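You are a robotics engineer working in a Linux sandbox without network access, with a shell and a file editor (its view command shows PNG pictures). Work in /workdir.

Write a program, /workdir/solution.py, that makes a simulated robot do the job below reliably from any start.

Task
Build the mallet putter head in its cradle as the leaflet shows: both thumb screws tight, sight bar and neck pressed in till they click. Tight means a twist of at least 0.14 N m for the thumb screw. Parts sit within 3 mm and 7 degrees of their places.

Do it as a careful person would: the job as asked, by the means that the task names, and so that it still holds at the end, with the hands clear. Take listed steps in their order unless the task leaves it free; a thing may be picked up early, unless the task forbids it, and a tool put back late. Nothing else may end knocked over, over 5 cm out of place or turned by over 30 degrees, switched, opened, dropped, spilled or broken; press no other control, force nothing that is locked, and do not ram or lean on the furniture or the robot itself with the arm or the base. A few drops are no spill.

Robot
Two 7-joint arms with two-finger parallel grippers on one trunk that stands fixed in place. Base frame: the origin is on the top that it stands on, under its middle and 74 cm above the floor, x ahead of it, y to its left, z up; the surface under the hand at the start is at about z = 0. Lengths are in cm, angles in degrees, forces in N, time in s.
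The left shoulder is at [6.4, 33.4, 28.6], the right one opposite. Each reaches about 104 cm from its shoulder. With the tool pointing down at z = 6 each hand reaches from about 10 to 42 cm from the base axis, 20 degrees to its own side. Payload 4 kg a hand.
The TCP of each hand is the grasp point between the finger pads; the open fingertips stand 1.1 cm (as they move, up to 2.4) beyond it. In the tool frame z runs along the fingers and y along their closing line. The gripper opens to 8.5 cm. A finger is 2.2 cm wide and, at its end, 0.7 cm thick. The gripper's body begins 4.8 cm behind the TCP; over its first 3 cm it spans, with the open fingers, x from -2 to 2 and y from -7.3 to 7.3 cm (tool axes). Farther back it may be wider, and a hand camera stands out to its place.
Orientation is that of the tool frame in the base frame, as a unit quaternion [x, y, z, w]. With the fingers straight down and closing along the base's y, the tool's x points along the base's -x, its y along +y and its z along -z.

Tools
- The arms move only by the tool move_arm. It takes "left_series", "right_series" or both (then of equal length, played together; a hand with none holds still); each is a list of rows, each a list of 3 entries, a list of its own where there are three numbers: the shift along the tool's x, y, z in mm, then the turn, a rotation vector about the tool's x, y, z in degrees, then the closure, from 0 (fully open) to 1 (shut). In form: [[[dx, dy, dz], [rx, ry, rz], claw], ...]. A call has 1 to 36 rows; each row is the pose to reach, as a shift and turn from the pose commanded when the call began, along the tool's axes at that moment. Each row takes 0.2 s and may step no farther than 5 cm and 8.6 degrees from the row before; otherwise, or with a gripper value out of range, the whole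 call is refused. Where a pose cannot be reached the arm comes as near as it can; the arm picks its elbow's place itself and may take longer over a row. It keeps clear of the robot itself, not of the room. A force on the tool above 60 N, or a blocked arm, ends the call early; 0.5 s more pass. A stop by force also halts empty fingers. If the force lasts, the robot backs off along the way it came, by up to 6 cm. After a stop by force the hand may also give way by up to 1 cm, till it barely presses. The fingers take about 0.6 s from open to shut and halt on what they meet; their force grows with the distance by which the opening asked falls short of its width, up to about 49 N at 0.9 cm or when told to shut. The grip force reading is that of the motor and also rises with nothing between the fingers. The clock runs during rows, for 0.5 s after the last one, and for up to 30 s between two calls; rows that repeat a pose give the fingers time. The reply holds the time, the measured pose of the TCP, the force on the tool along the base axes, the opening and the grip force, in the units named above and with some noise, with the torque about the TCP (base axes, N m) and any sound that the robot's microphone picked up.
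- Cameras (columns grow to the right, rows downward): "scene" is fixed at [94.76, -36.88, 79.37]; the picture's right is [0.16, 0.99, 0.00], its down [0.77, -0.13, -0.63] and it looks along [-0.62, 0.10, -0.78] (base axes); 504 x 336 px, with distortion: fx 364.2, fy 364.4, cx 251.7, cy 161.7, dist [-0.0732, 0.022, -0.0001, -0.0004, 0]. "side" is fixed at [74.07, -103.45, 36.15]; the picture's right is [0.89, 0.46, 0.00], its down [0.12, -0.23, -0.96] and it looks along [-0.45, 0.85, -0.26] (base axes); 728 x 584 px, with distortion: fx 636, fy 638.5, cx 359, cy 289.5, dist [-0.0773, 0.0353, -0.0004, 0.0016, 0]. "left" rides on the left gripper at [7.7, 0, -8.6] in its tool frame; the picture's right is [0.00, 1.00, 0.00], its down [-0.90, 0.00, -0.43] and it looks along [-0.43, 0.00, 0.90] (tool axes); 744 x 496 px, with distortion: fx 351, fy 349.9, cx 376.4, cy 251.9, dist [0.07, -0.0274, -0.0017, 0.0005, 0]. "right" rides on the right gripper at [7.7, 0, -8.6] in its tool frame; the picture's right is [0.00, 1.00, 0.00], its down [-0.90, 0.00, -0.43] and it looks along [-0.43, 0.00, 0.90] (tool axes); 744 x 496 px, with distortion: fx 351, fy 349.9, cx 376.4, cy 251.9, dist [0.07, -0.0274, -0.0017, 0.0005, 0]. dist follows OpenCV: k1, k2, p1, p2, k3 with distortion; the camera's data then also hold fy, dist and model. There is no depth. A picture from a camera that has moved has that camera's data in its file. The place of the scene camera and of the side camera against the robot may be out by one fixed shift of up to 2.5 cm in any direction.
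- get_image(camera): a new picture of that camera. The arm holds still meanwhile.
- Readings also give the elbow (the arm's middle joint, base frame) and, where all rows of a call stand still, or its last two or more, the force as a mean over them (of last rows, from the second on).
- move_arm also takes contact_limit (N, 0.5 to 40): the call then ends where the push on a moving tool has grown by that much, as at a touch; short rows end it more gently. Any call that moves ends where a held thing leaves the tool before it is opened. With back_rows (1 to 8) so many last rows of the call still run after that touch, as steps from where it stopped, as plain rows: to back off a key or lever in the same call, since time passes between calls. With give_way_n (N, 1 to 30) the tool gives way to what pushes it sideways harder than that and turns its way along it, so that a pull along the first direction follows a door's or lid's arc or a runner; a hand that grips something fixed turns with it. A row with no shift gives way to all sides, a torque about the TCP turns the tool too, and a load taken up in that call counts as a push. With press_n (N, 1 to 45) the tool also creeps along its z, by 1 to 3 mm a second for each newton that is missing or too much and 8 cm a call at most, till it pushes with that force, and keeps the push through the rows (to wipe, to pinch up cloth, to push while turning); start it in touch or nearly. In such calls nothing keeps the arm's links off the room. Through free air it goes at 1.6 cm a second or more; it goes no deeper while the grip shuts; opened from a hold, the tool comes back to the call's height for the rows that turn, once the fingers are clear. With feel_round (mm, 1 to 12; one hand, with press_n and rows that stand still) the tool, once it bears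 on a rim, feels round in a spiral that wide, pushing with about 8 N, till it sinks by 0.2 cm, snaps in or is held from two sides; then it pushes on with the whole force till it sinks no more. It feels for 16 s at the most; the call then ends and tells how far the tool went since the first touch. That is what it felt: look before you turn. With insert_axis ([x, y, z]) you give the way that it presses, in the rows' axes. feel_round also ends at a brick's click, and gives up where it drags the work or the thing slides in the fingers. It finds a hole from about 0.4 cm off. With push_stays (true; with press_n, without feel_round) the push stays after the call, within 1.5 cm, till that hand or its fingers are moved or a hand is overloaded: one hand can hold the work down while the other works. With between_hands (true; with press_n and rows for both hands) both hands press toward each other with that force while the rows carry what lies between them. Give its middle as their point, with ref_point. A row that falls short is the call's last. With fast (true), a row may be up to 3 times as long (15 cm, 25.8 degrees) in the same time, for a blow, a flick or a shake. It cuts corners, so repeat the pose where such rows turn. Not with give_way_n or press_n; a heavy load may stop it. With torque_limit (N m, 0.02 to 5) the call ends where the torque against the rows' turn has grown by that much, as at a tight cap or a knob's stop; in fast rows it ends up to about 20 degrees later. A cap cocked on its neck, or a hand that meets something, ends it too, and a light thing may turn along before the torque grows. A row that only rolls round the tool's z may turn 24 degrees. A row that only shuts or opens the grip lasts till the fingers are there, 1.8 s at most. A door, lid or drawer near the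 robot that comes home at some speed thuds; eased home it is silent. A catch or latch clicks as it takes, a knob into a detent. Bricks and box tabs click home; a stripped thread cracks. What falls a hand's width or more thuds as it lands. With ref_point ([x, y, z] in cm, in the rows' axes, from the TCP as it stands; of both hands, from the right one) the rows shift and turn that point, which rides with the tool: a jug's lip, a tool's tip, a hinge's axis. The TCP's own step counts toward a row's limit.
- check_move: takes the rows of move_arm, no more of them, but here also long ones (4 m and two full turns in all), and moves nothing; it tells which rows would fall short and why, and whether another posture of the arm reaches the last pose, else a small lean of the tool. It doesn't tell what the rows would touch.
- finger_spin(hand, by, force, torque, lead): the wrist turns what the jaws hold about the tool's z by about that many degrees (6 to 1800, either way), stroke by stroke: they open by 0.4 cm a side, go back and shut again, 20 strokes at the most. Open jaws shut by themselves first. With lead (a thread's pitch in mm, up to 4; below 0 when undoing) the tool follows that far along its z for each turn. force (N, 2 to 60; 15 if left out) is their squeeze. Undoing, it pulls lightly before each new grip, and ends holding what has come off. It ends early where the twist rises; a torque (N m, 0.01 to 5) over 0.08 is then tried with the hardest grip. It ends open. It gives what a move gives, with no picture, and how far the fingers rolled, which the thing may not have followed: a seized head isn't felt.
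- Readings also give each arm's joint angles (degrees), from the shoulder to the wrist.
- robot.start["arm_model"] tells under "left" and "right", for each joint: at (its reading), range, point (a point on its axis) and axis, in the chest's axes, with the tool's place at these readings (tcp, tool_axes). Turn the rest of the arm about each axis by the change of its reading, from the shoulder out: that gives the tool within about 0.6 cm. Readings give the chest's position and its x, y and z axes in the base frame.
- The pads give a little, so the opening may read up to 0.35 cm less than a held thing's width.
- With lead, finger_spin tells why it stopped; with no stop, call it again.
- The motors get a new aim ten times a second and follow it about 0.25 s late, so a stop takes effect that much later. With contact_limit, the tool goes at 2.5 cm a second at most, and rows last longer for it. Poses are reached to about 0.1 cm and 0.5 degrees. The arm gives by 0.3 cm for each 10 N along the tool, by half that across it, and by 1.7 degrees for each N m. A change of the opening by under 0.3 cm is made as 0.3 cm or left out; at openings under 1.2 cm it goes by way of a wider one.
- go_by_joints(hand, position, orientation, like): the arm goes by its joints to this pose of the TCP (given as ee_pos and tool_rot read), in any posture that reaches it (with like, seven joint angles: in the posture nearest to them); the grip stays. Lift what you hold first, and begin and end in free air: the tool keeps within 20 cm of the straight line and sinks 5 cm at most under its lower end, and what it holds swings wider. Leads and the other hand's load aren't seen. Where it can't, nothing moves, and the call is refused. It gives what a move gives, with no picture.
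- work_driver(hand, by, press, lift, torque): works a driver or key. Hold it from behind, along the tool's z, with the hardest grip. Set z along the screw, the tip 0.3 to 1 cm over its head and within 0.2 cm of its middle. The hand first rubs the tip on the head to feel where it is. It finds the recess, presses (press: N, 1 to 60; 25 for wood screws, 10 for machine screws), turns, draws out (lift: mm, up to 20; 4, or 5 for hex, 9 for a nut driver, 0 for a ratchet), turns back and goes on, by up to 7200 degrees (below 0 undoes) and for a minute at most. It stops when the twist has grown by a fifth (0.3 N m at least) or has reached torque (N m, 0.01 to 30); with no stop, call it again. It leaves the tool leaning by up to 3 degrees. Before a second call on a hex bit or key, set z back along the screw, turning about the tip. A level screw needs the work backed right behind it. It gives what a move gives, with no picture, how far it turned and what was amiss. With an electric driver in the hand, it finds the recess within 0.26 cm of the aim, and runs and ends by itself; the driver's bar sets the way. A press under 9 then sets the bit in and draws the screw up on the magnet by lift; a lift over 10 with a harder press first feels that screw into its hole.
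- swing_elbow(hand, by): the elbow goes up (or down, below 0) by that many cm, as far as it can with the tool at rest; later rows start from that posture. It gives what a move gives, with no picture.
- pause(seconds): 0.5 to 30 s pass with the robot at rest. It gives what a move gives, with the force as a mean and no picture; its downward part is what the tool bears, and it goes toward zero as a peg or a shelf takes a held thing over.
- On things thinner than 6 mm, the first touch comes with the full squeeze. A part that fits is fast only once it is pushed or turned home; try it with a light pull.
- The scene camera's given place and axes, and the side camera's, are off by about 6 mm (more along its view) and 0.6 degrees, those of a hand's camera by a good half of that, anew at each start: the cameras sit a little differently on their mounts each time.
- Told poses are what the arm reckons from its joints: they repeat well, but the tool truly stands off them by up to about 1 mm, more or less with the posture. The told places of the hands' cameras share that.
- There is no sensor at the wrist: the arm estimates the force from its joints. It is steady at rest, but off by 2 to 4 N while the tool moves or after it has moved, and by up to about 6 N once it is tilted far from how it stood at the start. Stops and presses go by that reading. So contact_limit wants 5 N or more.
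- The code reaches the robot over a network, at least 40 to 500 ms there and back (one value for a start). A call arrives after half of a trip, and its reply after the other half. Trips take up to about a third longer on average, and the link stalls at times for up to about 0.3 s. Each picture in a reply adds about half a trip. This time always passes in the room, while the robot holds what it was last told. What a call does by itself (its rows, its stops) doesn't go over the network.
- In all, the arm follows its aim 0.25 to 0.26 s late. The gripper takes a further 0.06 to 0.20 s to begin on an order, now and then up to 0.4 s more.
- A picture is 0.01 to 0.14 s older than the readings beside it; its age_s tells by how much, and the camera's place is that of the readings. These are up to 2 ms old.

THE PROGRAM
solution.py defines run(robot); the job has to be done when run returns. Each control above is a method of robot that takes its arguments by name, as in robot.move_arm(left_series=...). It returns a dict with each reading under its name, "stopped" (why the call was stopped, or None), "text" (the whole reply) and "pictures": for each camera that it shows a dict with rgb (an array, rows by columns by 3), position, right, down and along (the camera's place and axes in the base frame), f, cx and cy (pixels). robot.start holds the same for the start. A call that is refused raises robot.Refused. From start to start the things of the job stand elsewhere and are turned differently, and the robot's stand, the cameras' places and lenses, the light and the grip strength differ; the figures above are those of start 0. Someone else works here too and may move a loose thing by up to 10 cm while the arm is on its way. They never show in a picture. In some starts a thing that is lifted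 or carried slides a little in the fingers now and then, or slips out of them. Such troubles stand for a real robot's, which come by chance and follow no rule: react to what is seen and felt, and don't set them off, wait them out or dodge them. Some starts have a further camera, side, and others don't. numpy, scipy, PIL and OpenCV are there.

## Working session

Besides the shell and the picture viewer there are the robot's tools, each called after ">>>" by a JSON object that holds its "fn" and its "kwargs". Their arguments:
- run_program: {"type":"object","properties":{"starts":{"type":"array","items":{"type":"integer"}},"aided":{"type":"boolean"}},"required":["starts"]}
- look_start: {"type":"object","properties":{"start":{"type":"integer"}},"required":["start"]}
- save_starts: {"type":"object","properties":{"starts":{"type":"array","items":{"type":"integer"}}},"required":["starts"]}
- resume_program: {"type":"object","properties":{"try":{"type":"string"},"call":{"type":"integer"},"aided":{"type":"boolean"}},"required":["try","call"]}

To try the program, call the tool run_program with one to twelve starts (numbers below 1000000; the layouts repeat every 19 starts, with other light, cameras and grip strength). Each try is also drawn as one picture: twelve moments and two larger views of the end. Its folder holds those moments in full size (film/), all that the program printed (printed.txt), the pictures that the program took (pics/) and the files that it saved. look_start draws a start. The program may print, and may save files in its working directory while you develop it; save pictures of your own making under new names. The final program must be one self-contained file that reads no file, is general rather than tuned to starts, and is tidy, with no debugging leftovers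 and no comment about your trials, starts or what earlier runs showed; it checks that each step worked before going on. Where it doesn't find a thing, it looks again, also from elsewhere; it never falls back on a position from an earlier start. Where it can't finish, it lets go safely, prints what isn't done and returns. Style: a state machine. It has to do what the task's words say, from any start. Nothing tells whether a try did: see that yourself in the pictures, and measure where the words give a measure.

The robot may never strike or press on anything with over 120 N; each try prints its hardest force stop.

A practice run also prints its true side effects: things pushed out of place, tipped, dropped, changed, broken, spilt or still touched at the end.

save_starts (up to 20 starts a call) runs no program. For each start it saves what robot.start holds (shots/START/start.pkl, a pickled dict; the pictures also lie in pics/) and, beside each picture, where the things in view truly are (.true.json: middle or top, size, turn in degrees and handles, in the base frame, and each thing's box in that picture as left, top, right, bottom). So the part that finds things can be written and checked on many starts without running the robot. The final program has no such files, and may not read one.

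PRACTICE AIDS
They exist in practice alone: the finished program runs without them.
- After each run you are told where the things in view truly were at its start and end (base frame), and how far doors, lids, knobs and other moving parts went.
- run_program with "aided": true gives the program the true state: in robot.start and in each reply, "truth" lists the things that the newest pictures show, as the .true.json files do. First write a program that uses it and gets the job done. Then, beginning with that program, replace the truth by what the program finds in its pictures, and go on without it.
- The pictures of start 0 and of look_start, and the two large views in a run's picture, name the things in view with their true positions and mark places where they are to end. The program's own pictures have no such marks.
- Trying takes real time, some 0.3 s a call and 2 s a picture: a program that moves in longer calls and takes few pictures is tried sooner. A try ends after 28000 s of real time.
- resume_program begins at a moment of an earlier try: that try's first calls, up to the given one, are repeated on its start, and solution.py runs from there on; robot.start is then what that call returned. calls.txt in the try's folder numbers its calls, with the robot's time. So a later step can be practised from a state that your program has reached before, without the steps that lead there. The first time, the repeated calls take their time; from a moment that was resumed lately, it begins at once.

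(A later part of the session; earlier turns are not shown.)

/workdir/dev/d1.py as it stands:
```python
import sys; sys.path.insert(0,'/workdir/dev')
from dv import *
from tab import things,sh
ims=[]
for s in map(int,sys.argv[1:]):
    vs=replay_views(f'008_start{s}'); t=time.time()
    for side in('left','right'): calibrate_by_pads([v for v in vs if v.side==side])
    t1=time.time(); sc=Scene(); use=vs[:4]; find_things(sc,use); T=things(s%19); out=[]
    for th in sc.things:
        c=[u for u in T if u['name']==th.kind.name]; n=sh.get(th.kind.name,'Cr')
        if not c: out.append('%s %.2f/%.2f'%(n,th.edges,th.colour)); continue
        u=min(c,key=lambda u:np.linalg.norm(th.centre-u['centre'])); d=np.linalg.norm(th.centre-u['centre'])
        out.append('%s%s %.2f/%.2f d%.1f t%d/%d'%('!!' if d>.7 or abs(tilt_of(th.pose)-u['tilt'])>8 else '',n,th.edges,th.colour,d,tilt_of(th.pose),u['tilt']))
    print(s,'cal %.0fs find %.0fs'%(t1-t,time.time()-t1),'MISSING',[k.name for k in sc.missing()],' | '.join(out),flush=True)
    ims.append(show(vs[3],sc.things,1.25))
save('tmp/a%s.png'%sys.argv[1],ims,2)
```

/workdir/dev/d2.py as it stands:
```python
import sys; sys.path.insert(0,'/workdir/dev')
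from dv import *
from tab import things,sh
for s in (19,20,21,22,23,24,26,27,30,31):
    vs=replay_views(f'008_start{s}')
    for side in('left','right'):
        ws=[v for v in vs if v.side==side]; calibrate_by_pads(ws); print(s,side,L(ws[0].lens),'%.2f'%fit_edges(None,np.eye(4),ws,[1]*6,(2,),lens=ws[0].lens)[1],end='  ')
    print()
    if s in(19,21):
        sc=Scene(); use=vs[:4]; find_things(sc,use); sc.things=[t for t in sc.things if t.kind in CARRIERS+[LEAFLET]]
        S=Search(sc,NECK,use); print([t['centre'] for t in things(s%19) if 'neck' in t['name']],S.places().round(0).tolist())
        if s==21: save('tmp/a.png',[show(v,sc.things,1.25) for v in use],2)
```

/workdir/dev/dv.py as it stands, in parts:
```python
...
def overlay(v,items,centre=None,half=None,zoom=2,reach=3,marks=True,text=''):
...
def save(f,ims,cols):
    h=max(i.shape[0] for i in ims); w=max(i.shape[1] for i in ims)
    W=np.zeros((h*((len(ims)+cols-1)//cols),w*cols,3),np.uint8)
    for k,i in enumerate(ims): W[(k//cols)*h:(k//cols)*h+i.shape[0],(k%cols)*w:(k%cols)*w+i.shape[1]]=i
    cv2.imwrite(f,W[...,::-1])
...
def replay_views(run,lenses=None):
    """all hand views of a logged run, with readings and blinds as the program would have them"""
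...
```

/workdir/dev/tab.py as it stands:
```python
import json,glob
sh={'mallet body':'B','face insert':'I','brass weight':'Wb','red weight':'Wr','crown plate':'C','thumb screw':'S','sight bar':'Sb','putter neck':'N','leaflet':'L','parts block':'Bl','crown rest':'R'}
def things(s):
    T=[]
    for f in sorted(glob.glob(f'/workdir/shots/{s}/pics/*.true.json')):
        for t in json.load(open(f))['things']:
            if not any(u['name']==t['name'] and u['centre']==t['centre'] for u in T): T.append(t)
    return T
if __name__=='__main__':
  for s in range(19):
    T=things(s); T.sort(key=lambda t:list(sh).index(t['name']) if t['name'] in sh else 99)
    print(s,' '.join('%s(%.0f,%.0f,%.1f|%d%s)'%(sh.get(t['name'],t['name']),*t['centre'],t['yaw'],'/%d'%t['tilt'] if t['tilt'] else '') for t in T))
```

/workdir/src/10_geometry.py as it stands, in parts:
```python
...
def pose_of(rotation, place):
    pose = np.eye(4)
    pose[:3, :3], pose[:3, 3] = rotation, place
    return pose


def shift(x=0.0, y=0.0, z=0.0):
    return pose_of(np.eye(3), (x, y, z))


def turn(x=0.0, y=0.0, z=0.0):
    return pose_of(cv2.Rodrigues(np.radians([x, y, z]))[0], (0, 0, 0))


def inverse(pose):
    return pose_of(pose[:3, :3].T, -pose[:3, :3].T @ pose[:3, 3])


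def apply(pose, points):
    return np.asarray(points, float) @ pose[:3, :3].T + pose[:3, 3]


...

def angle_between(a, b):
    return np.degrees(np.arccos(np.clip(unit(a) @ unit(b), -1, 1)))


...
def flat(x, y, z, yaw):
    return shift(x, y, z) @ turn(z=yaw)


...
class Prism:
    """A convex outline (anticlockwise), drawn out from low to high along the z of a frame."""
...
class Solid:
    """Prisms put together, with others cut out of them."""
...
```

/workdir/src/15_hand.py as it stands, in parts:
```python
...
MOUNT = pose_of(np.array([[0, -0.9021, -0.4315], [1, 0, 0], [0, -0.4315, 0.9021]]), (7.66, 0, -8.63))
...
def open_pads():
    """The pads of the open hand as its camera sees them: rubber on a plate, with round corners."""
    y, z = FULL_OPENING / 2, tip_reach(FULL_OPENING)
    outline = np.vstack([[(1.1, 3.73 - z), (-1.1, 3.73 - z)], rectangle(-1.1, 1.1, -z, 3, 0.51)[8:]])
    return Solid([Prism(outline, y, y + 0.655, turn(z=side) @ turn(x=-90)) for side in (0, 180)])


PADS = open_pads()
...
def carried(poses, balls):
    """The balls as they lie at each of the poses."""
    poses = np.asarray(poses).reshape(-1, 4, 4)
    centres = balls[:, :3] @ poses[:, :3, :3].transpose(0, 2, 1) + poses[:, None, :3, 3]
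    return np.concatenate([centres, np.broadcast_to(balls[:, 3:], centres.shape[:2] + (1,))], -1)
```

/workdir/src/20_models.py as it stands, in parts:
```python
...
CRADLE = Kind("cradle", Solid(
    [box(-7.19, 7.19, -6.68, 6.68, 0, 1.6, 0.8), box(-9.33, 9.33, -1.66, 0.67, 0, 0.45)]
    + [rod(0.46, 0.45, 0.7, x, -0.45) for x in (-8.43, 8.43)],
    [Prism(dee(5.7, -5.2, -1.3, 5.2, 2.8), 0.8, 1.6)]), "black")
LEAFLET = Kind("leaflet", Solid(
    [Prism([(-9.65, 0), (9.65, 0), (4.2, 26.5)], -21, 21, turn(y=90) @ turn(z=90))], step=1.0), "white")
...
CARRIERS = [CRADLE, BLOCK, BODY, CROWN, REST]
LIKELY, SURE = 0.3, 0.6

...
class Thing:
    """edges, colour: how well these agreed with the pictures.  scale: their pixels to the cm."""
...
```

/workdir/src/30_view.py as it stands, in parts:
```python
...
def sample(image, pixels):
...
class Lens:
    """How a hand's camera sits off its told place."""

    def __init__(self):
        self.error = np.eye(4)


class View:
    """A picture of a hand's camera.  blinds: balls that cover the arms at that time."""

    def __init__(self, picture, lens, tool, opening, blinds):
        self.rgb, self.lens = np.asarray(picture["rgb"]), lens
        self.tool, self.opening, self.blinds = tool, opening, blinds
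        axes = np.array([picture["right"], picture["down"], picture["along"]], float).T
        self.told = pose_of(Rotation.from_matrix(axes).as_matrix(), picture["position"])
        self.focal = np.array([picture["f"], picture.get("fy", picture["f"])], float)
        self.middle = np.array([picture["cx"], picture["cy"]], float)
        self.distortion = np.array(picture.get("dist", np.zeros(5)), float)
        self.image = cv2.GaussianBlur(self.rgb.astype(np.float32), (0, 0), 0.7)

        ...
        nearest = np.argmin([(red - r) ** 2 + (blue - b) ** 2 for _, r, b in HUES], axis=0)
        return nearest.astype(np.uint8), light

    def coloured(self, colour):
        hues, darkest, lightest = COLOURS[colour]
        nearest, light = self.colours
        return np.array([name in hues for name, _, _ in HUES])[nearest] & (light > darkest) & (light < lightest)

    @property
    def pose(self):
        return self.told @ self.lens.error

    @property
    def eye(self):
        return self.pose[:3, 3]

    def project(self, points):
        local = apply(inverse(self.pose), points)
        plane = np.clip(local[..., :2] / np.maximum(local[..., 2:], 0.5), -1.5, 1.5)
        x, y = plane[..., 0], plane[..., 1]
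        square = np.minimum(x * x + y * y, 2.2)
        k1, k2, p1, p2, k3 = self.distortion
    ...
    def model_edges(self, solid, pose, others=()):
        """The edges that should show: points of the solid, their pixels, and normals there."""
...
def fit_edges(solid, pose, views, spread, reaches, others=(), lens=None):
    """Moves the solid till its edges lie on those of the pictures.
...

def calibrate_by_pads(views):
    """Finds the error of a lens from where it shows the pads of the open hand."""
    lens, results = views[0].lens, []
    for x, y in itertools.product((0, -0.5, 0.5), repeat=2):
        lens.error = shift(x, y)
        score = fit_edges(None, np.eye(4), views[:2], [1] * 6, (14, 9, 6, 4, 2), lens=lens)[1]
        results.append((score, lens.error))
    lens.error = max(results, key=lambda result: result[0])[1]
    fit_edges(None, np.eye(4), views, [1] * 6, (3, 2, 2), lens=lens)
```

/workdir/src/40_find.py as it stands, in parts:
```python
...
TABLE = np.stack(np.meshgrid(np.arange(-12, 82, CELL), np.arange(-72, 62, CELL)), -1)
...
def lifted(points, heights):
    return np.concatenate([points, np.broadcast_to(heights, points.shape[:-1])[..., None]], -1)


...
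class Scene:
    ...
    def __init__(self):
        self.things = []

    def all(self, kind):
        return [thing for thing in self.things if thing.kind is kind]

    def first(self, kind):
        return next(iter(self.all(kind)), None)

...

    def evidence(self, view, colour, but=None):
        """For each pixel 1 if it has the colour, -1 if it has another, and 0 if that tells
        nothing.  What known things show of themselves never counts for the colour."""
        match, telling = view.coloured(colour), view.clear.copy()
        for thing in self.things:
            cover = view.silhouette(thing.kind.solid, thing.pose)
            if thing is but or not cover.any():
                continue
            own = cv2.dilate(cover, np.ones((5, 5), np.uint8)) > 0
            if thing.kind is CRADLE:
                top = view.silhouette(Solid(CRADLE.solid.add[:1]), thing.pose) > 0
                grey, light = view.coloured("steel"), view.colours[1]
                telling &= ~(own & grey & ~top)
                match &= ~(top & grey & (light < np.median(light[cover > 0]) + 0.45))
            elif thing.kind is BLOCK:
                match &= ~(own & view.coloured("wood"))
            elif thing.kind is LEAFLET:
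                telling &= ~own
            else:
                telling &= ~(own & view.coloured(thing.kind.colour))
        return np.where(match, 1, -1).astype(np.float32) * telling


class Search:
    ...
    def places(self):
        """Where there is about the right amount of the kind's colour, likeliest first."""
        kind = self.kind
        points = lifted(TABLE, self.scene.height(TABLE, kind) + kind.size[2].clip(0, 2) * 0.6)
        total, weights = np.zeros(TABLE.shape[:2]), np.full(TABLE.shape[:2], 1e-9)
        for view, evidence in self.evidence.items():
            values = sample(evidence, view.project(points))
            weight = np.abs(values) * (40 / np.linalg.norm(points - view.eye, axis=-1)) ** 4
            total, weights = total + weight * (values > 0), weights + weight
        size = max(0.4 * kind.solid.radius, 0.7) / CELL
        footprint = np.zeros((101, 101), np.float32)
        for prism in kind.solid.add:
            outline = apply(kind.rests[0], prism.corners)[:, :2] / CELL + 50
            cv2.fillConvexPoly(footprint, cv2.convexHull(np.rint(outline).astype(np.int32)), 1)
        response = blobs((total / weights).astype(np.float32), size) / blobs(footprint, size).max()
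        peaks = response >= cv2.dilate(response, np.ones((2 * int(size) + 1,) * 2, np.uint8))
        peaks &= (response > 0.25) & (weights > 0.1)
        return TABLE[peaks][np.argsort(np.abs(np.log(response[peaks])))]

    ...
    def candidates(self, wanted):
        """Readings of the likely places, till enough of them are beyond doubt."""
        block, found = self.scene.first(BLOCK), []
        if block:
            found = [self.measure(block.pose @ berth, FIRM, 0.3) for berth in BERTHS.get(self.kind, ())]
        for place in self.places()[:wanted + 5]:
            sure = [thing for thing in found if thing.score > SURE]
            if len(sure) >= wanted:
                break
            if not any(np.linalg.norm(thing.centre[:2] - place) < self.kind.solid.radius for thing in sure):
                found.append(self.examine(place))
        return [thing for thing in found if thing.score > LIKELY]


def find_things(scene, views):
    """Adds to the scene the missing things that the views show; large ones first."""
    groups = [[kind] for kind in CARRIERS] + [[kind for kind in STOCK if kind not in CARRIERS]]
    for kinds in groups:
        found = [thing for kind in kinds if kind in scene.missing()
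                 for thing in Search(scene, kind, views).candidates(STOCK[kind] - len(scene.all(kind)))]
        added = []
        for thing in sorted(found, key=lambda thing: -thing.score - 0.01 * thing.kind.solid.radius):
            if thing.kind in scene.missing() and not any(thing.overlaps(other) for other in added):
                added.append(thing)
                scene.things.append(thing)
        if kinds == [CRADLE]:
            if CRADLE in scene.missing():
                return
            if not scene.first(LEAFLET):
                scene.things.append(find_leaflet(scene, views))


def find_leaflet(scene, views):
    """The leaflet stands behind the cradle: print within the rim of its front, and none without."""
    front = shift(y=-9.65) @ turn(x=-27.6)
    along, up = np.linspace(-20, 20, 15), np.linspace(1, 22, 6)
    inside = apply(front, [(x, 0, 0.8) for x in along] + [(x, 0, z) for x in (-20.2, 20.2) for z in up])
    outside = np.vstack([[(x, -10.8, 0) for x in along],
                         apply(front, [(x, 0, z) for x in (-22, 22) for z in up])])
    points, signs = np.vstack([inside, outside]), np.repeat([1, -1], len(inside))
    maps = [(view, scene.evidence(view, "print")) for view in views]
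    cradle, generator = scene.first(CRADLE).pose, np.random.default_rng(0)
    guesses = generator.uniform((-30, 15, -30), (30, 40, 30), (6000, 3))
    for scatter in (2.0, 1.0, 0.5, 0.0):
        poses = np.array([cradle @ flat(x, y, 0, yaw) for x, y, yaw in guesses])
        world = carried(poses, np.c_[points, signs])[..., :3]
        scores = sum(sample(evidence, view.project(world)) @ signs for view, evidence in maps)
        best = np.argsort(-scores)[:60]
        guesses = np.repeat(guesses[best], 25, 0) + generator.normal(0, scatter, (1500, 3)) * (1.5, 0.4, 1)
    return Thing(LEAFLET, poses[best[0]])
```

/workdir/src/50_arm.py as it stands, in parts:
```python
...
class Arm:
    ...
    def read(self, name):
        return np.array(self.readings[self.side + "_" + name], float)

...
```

View /workdir/tmp/a.png

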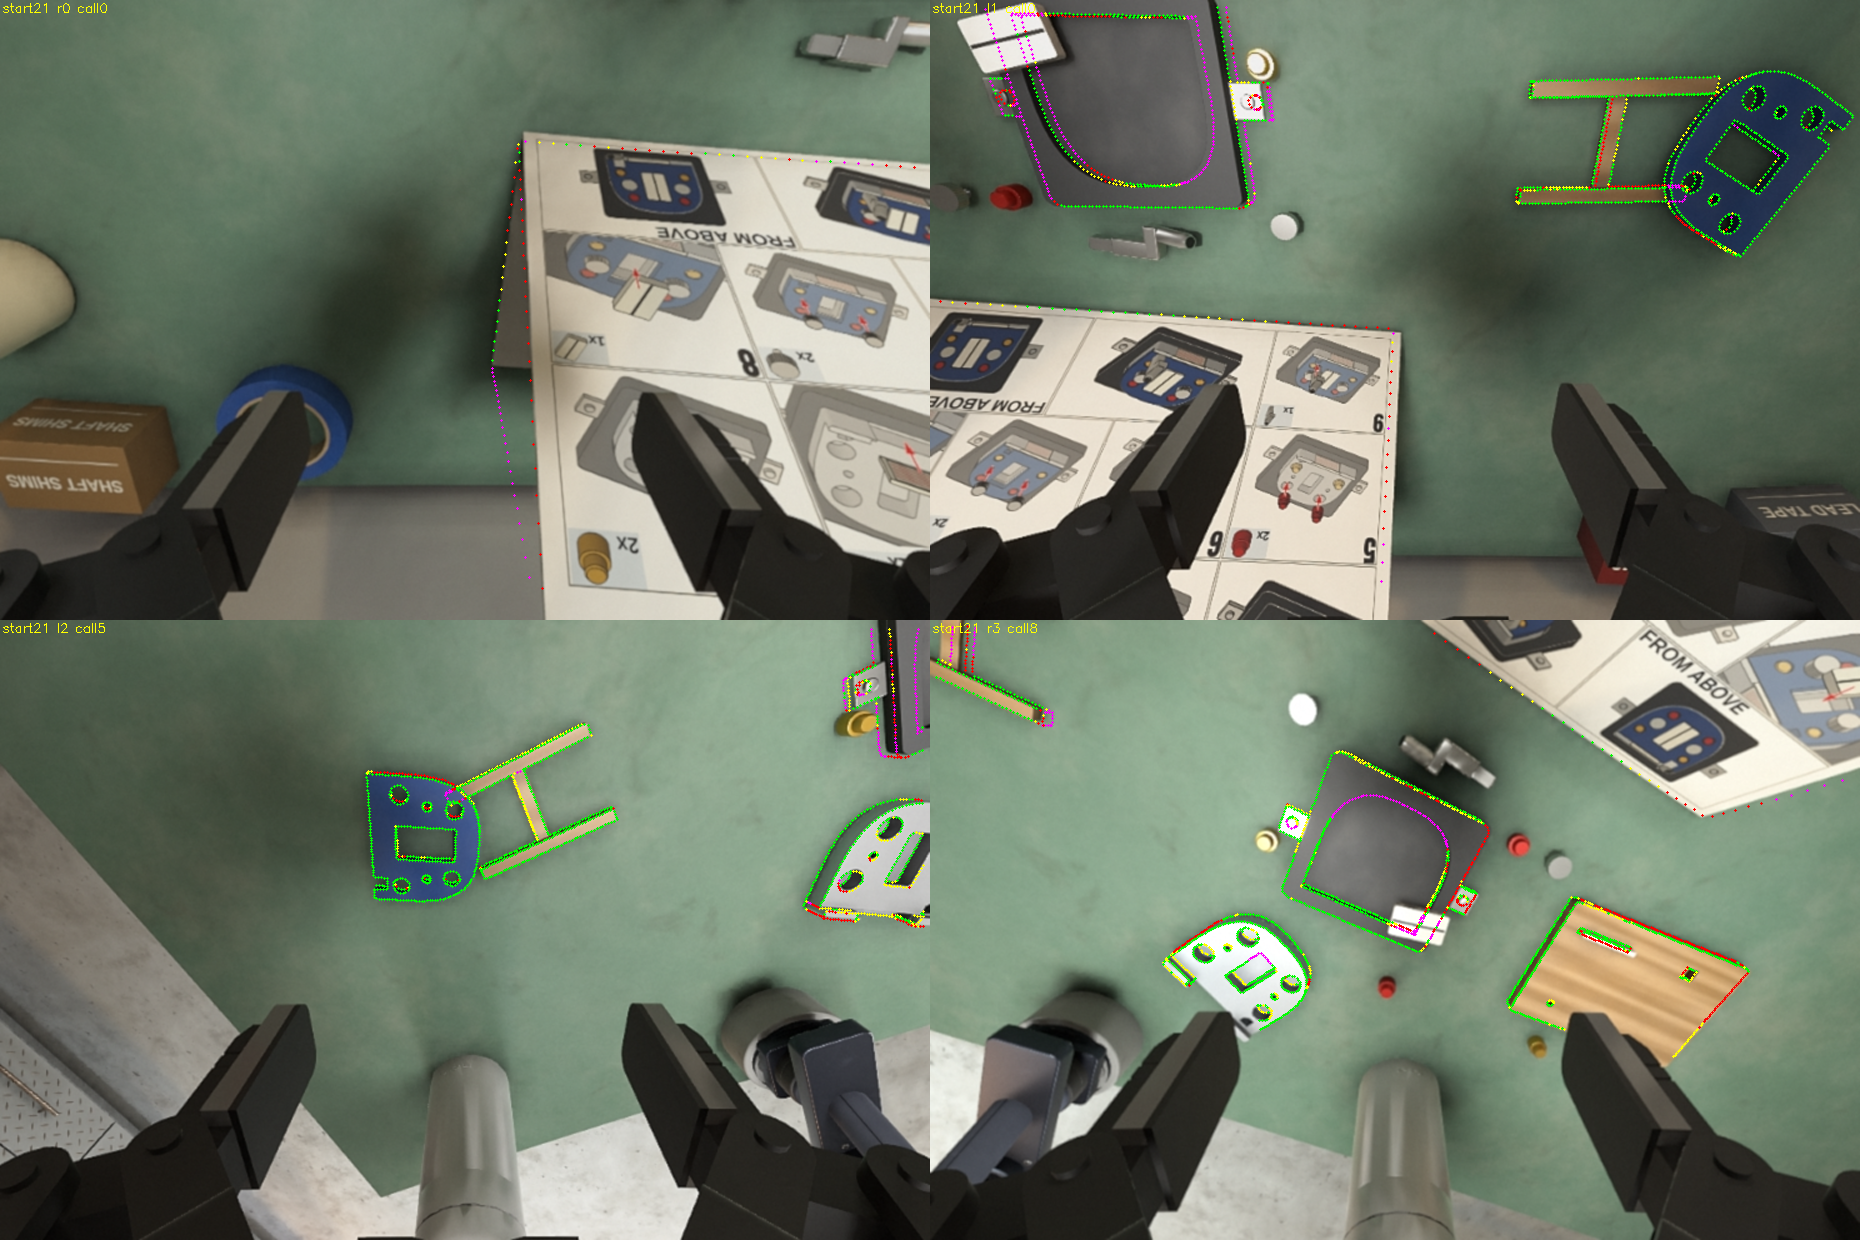

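```bash
cd /workdir && cat > dev/d3.py <<'E'
import sys; sys.path.insert(0,'/workdir/dev')
from dv import *
ims=[]
for s,side in ((21,'right'),(20,'right'),(26,'left'),(31,'right')):
    vs=replay_views(f'008_start{s}'); ws=[v for v in vs if v.side==side]; calibrate_by_pads(ws)
    for v in ws[1:2]:
        v.rgb=(255*(v.rgb/255.)**.55).astype(np.uint8)
        im=overlay(v,[(PADS,v.tool)],zoom=2.6); ims.append(np.hstack([im[760:1260,300:720],im[760:1260,1230:1650]]))
save('tmp/a.png',ims,2)
E
python3 dev/d3.py
```

```text
(no output)
```

View /workdir/tmp/a.png

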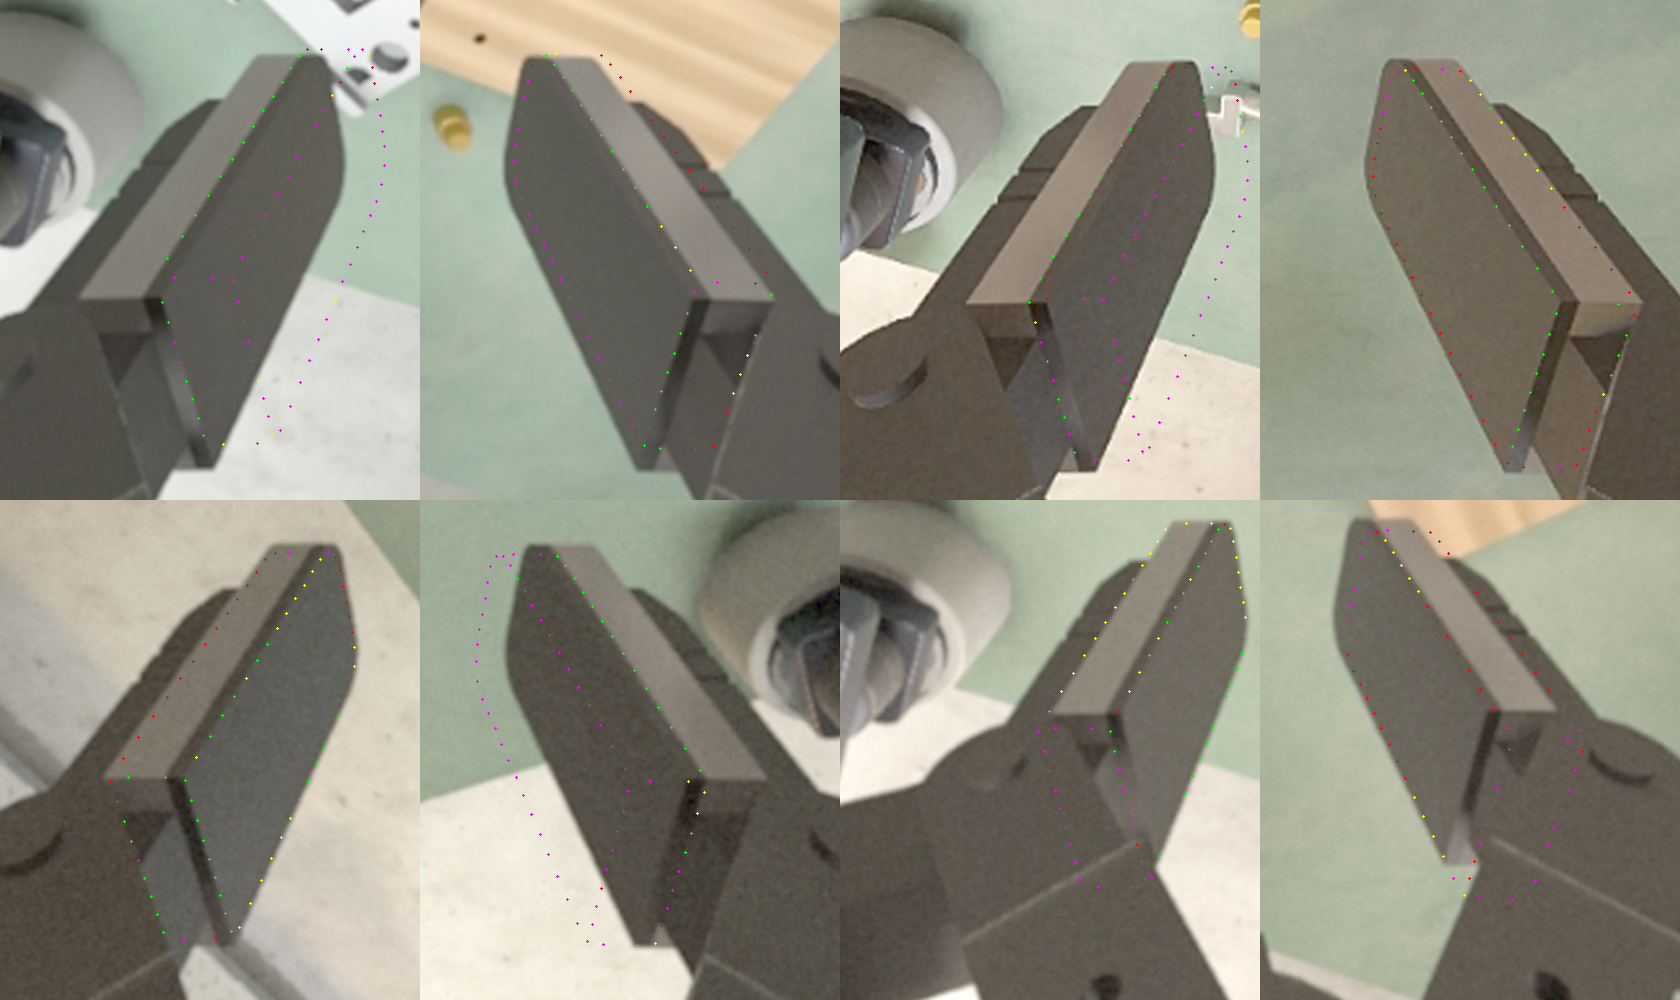

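```bash
cd /workdir && python3 - <<'E'
p='/workdir/src/30_view.py'; s=open(p).read()
a=s.index('def calibrate_by_pads')
s=s[:a]+'''def climb(rate, low, high, scatter):
    """The numbers between low and high that rate best, by a random search that narrows down."""
    generator = np.random.default_rng(0)
    guesses = generator.uniform(low, high, (6000, len(low)))
    for share in (1.0, 0.5, 0.25):
        best = guesses[np.argsort(-rate(guesses))[:60]]
        guesses = np.repeat(best, 25, 0) + share * generator.normal(0, scatter, (1500, len(low)))
    return guesses[np.argmax(rate(guesses))]


def calibrate_by_pads(views):
    """Finds the error of a lens from where it shows the pads of the open hand."""
    view, lens = views[0], views[0].lens
    lens.error = np.eye(4)
    grey = cv2.GaussianBlur(np.log(np.mean([each.image for each in views], (0, 3)) + 6), (0, 0), 1.5)
    slopes = np.dstack(np.gradient(grey)[::-1])
    points, _, normals = view.model_edges(PADS, view.tool)

    def rate(offsets):
        pixels = view.project(apply(view.tool, points) - (offsets @ view.told[:3, :3].T)[:, None])
        return np.sqrt(np.abs((sample(slopes, pixels) * normals).sum(-1))).sum(-1)

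    lens.error = shift(*climb(rate, (-1, -1, -1.5), (1, 1, 1.5), (0.06, 0.06, 0.12)))
    fit_edges(None, np.eye(4), views, [1] * 6, (5, 3, 2, 2), lens=lens)
'''
open(p,'w').write(s)
p='/workdir/src/40_find.py'; s=open(p).read()
a=s.index('    cradle, generator = ')
s=s[:a]+'''    cradle = scene.first(CRADLE).pose

    def rate(guesses):
        world = carried([cradle @ flat(x, y, 0, yaw) for x, y, yaw in guesses], np.c_[points, signs])
        return sum(sample(evidence, view.project(world[..., :3])) @ signs for view, evidence in maps)

    x, y, yaw = climb(rate, (-30, 15, -30), (30, 40, 30), (3, 0.8, 2))
    return Thing(LEAFLET, cradle @ flat(x, y, 0, yaw))
'''
open(p,'w').write(s)
E
sed -i 's/    if s in(19,21):/    if 0:/' dev/d2.py; export OMP_NUM_THREADS=1 OPENBLAS_NUM_THREADS=1; python3 dev/d2.py; python3 dev/d3.py
```

```text
19 left [ 0.553  0.328  0.221 -0.159  0.082  0.194] 0.62  19 right [ 0.258  0.108  0.111 -0.11   0.265 -0.116] 0.71  
20 left [ 0.029 -0.171 -0.528  0.003  0.046 -0.19 ] 0.45  20 right [-0.224 -0.063  0.457  0.022 -0.083  0.221] 0.61  
21 left [0.035 0.176 0.031 0.071 0.156 0.059] 0.65  21 right [-0.006  0.06   0.592  0.101  0.266 -0.211] 0.65  
22 left [ 0.228 -0.449  0.014 -0.016  0.084 -0.449] 0.62  22 right [ 0.157 -0.037 -0.071  0.123  0.386 -0.162] 0.59  
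23 left [ 0.011 -0.281 -0.224 -0.162  0.022 -0.097] 0.42  23 right [ 0.015 -0.119  0.169 -0.067  0.149  0.072] 0.47  
24 left [0.11  0.353 0.091 0.019 0.065 0.107] 0.50  24 right [ 0.128  0.004 -0.446 -0.026  0.1   -0.069] 0.62  
26 left [-0.128  0.158  0.394 -0.016  0.092 -0.071] 0.55  26 right [-0.001  0.07   0.082  0.222 -0.033 -0.299] 0.61  
27 left [-0.117 -0.091  0.187  0.076 -0.024 -0.167] 0.50  27 right [-0.207  0.257 -0.611  0.16   0.098  0.005] 0.59  
30 left [-0.068  0.006 -0.183  0.057 -0.111  0.108] 0.61  30 right [ 0.318 -0.162  0.794  0.042  0.03  -0.278] 0.56  
31 left [ 0.038  0.121  0.095  0.291 -0.084 -0.059] 0.57  31 right [-0.34   0.266 -0.815  0.105  0.178  0.222] 0.54  
```

View /workdir/tmp/a.png

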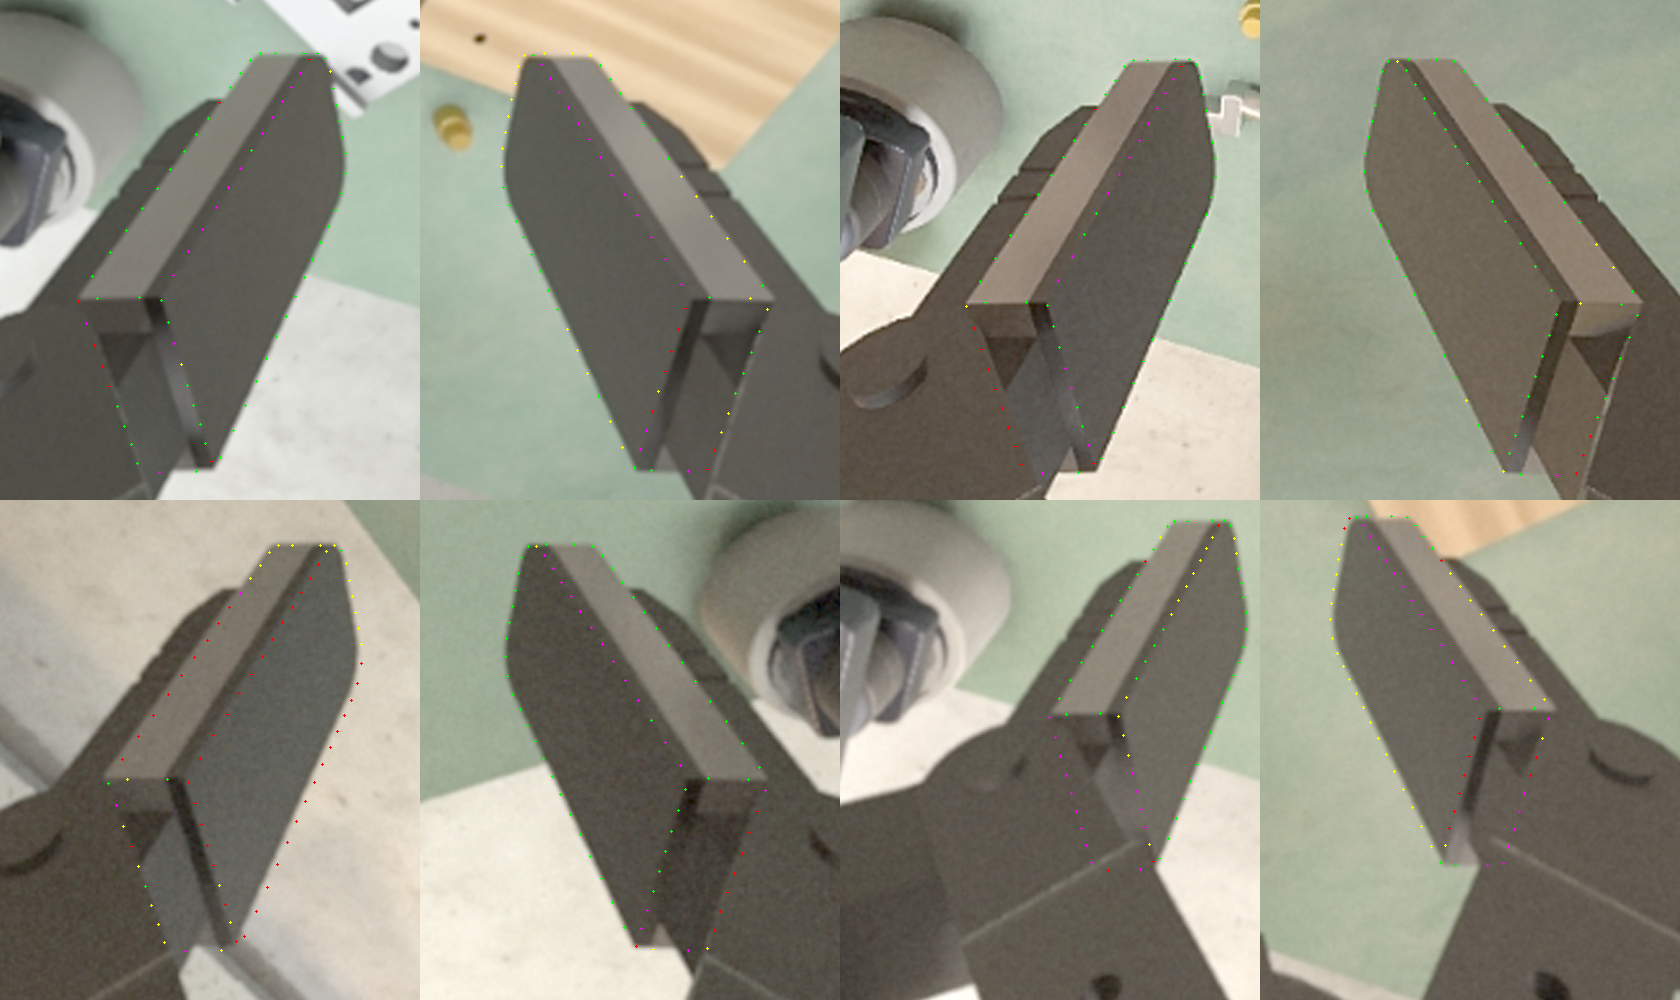

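```bash
cd /workdir && python3 - <<'E'
p='/workdir/src/30_view.py'; s=open(p).read()
s=s.replace('''    """How a hand's camera sits off its told place."""

    def __init__(self):
        self.error = np.eye(4)
''','''    """Where a hand's camera is told to sit on the tool, and how it truly sits off that."""

    def __init__(self):
        self.mount, self.error = MOUNT, np.eye(4)
''')
s=s.replace('''    """A picture of a hand's camera.  blinds: balls that cover the arms at that time."""

    def __init__(self, picture, lens, tool, opening, blinds):''','''    """A picture of a hand's camera, the tool's pose as read before it, and balls round the arms."""

    def __init__(self, picture, lens, reading, opening, blinds):''')
s=s.replace("self.tool, self.opening, self.blinds = tool, opening, blinds","self.reading, self.opening, self.blinds = reading, opening, blinds")
s=s.replace('''    @property
    def pose(self):''','''    @property
    def tool(self):
        return self.told @ inverse(self.lens.mount)

    @property
    def pose(self):''')
s=s.replace('''    lens.error = np.eye(4)
    grey''','''    lens.mount, lens.error = mean_pose([inverse(each.reading) @ each.told for each in views]), np.eye(4)
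    grey''')
open(p,'w').write(s)
p='/workdir/src/10_geometry.py'; s=open(p).read()
s=s.replace('''def angle_between(''','''def mean_pose(poses):
    poses = np.array(poses)
    return pose_of(Rotation.from_matrix(poses[:, :3, :3]).mean().as_matrix(), poses[:, :3, 3].mean(0))


def angle_between(''')
open(p,'w').write(s)
p='/workdir/src/15_hand.py'; s=open(p).read()
s=s.replace('''    return Solid([Prism(outline, y, y + 0.655, turn(z=side) @ turn(x=-90)) for side in (0, 180)])''','''    return Solid([Prism(outline, y + inner, y + outer, turn(z=side) @ turn(x=-90))
                  for side in (0, 180) for inner, outer in ((0, 0.105), (0.125, 0.655))])''')
open(p,'w').write(s)
p='/workdir/src/40_find.py'; s=open(p).read()
s=s.replace('''        peaks &= (response > 0.25) & (weights > 0.1)
''','''        peaks &= (response > 0.25) & (weights > 0.1) & self.scene.table
''')
s=s.replace('''        self.things = []

    def all''','''        self.things = []
        self.table = np.zeros(TABLE.shape[:2], bool)

    def all''')
s=s.replace('''    def evidence(self, view''','''    def mat(self, views):
        """Which cells of the table the views show as bare mat."""
        votes = sum(sample(np.where(view.coloured("mat"), 1, -1).astype(np.float32) * view.clear,
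                           view.project(lifted(TABLE, 0.0))) for view in views)
        return votes > 0.5

    def widen_table(self, views):
        """The table is convex, and reaches as far as its mat has been seen."""
        cells = cv2.erode(self.mat(views).astype(np.uint8), np.ones((7, 7), np.uint8)) | self.table
        if cells.any():
            self.table = cv2.fillConvexPoly(cells, cv2.convexHull(cv2.findNonZero(cells)), 1) > 0

    def evidence(self, view''')
s=s.replace('''    groups = [[kind]''','''    scene.widen_table(views)
    groups = [[kind]''')
s=s.replace("self.places()[:wanted + 5]","self.places()[:wanted + 8]")
s=s.replace("LIKELY, SURE = 0.3, 0.6","")
open(p,'w').write(s)
p='/workdir/src/20_models.py'; s=open(p).read()
s=s.replace("LIKELY, SURE = 0.3, 0.6","LIKELY, SURE = 0.42, 0.66")
open(p,'w').write(s)
E
export OMP_NUM_THREADS=1 OPENBLAS_NUM_THREADS=1; python3 dev/d2.py; (python3 dev/d1.py 19 20 21 22 23 > tmp/o1 & python3 dev/d1.py 24 26 27 30 31 > tmp/o2; wait); cat tmp/o1 tmp/o2
```

```text
19 left [ 0.497  0.334  0.254 -0.111  0.244  0.115] 0.73  19 right [ 0.282  0.112  0.145 -0.076  0.147 -0.144] 0.70  
20 left [ 0.037 -0.185 -0.501  0.205 -0.001 -0.243] 0.70  20 right [-0.178 -0.038  0.464  0.136 -0.222  0.248] 0.66  
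21 left [0.047 0.197 0.047 0.234 0.116 0.082] 0.70  21 right [ 0.026  0.081  0.616  0.186  0.126 -0.194] 0.66  
22 left [ 0.188 -0.443  0.036 -0.018  0.228 -0.579] 0.72  22 right [ 0.163 -0.004 -0.04   0.322  0.305 -0.248] 0.70  
23 left [-0.018 -0.293 -0.215 -0.092  0.236 -0.155] 0.70  23 right [ 0.047 -0.12   0.21   0.046  0.092  0.29 ] 0.67  
24 left [ 0.031  0.328  0.142 -0.027  0.249 -0.157] 0.70  24 right [ 0.12   0.019 -0.425 -0.028  0.164 -0.053] 0.70  
26 left [-0.119  0.162  0.443 -0.018  0.033 -0.13 ] 0.69  26 right [-0.018  0.109  0.116  0.392 -0.006 -0.298] 0.67  
27 left [-0.058 -0.078  0.198  0.164 -0.087  0.01 ] 0.67  27 right [-0.206  0.274 -0.586  0.289  0.077 -0.005] 0.72  
30 left [-0.087 -0.001 -0.147  0.051 -0.075  0.067] 0.68  30 right [ 0.322 -0.153  0.825  0.037  0.055 -0.224] 0.66  
31 left [-0.014  0.172  0.105  0.575  0.047 -0.117] 0.69  31 right [-0.347  0.3   -0.776  0.241  0.207  0.176] 0.68  
19 cal 1s find 5s MISSING [] Cr 0.78/0.88 | !!L 0.00/0.00 d1.0 t0/0 | Bl 0.33/0.88 d0.4 t0/0 | B 0.82/0.87 d0.1 t0/0 | C 0.67/0.82 d0.1 t7/8 | R 0.80/0.85 d0.0 t0/0 | Wb 0.80/0.85 d0.2 t4/0 | Sb 0.78/0.83 d0.1 t0/0 | !!Wr 0.77/0.79 d0.3 t90/0 | Wr 0.69/0.87 d0.1 t0/0 | N 0.75/0.70 d0.2 t90/90 | Wb 0.77/0.72 d0.1 t0/0 | !!S 0.71/0.74 d1.2 t57/0 | I 0.67/0.70 d0.4 t0/0 | S 0.57/0.69 d0.1 t90/90
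20 cal 1s find 3s MISSING [] Cr 0.79/0.90 | L 0.00/0.00 d0.5 t0/0 | Bl 0.85/0.96 d0.1 t0/0 | B 0.72/0.69 d0.0 t0/0 | C 0.83/0.95 d0.1 t0/0 | R 0.79/0.92 d0.1 t0/0 | Wb 0.92/0.94 d0.2 t0/0 | Sb 0.86/0.80 d0.2 t0/0 | Wr 0.75/0.94 d0.2 t0/0 | Wr 0.75/0.85 d0.1 t0/0 | Wb 0.67/0.77 d0.1 t89/90 | N 0.79/0.57 d0.2 t89/90 | S 0.71/0.68 d0.1 t0/0 | S 0.77/0.63 d0.1 t0/0 | I 0.90/0.49 d0.1 t0/0
21 cal 1s find 4s MISSING [] Cr 0.65/0.84 | !!L 0.00/0.00 d0.7 t0/0 | Bl 0.87/0.91 d0.1 t0/0 | B 0.86/0.79 d0.2 t0/0 | C 0.84/0.94 d0.3 t6/6 | R 0.66/0.89 d0.1 t0/0 | !!Wr 0.95/0.90 d0.3 t170/0 | Wb 0.76/0.90 d0.2 t0/0 | Wr 0.75/0.88 d0.1 t0/0 | Sb 0.77/0.80 d0.0 t0/0 | I 0.92/0.58 d0.1 t0/0 | N 0.60/0.81 d0.3 t88/90 | S 0.66/0.79 d0.1 t0/0 | S 0.70/0.74 d0.0 t0/0 | Wb 0.78/0.57 d0.1 t2/0
22 cal 1s find 4s MISSING [] Cr 0.74/0.80 | L 0.00/0.00 d0.5 t0/0 | Bl 0.87/0.94 d0.0 t0/0 | B 0.83/0.91 d0.1 t0/0 | C 0.87/0.95 d0.1 t0/0 | R 0.86/0.94 d0.0 t0/0 | !!Wr 0.87/0.90 d0.4 t169/0 | Sb 0.91/0.79 d0.3 t26/28 | I 0.90/0.77 d0.0 t0/0 | Wr 0.81/0.86 d0.1 t3/0 | Wb 0.83/0.74 d0.2 t5/0 | S 0.80/0.73 d0.0 t0/0 | N 0.76/0.64 d0.1 t90/90 | Wb 0.68/0.68 d0.2 t0/0 | S 0.62/0.59 d0.1 t57/57
23 cal 1s find 4s MISSING [] Cr 0.69/0.84 | L 0.00/0.00 d0.5 t0/0 | Bl 0.78/0.88 d0.1 t0/0 | !!B 0.44/0.81 d0.8 t0/0 | C 0.67/0.81 d0.6 t5/5 | R 0.56/0.89 | !!Wr 0.87/0.94 d0.3 t171/0 | Wb 0.78/0.85 d0.3 t0/0 | Sb 0.74/0.85 d0.0 t0/0 | Wr 0.71/0.89 d0.0 t0/0 | S 0.82/0.76 d0.2 t0/0 | Wb 0.69/0.88 d0.3 t0/0 | N 0.75/0.72 d0.2 t89/90 | I 0.83/0.58 d0.1 t0/0 | S 0.70/0.61 d0.0 t0/0
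24 cal 1s find 4s MISSING [] Cr 0.74/0.80 | L 0.00/0.00 d0.3 t0/0 | Bl 0.78/0.86 d0.1 t0/0 | B 0.83/0.90 d0.1 t0/0 | !!C 0.57/0.69 d0.7 t4/7 | R 0.82/0.68 | Wr 0.74/0.94 d0.1 t0/0 | Wb 0.74/0.92 d0.1 t0/0 | Wb 0.73/0.90 d0.0 t0/0 | Wr 0.76/0.86 d0.1 t0/0 | S 0.85/0.76 d0.0 t0/0 | !!S 0.87/0.71 d0.1 t0/180 | Sb 0.72/0.80 d0.1 t0/0 | I 0.91/0.53 d0.1 t0/0 | !!N 0.51/0.59 d81.6 t89/3
26 cal 1s find 4s MISSING ['sight bar'] Cr 0.81/0.89 | L 0.00/0.00 d0.3 t0/0 | Bl 0.76/0.83 d0.2 t0/0 | B 0.83/0.84 d0.3 t0/0 | C 0.71/0.85 d0.2 t8/9 | R 0.75/0.91 d0.1 t0/0 | Wr 0.77/0.92 d0.1 t0/0 | I 0.93/0.70 d0.2 t0/0 | !!Wr 0.82/0.82 d0.4 t179/0 | !!Wb 0.73/0.77 d0.5 t179/0 | Wb 0.76/0.73 d0.2 t0/0 | N 0.57/0.86 d0.2 t89/90 | !!S 0.63/0.76 d1.4 t64/0 | !!S 0.63/0.70 d0.8 t57/0
27 cal 1s find 4s MISSING [] Cr 0.73/0.85 | L 0.00/0.00 d0.5 t0/0 | Bl 0.67/0.92 d0.2 t0/0 | B 0.82/0.86 d0.1 t0/0 | C 0.74/0.89 d0.3 t10/10 | R 0.77/0.80 d0.1 t0/0 | Wb 0.83/0.81 d0.0 t0/0 | Wr 0.81/0.77 d0.2 t89/90 | Sb 0.79/0.75 d0.2 t0/0 | S 0.81/0.74 d0.0 t179/180 | N 0.61/0.83 d0.2 t90/90 | I 0.87/0.60 d0.1 t0/0 | Wr 0.63/0.82 d0.1 t89/90 | !!S 0.57/0.81 d1.2 t57/0 | Wb 0.57/0.75 d0.1 t89/90
30 cal 1s find 6s MISSING [] Cr 0.70/0.91 | L 0.00/0.00 d0.1 t0/0 | Bl 0.78/0.91 d0.2 t0/0 | B 0.73/0.94 d0.1 t0/0 | C 0.92/0.84 d0.0 t0/0 | R 0.79/0.94 | !!Sb 0.81/0.77 d0.1 t179/0 | Wr 0.64/0.86 d0.1 t0/0 | Wr 0.66/0.79 d0.1 t0/0 | I 0.86/0.58 d0.2 t2/0 | S 0.66/0.75 d0.1 t0/0 | N 0.55/0.77 d0.2 t90/90 | Wb 0.75/0.56 d0.2 t1/0 | S 0.56/0.57 d0.1 t0/0 | !!Wb 0.49/0.60 d0.3 t103/0
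31 cal 1s find 4s MISSING [] Cr 0.62/0.75 | L 0.00/0.00 d0.1 t0/0 | Bl 0.81/0.92 d0.1 t0/0 | B 0.82/0.90 d0.1 t0/0 | C 0.82/0.90 d0.6 t0/5 | R 0.63/0.77 d0.1 t0/0 | !!Wr 0.91/0.88 d0.4 t168/0 | !!Sb 0.87/0.88 d0.1 t179/0 | Wb 0.78/0.89 d0.1 t0/0 | Wr 0.76/0.89 d0.1 t0/0 | I 0.93/0.69 d0.1 t0/0 | N 0.78/0.70 d0.1 t90/90 | S 0.63/0.74 d0.0 t0/0 | S 0.65/0.72 d0.1 t0/0 | Wb 0.45/0.59 d0.2 t89/90
```

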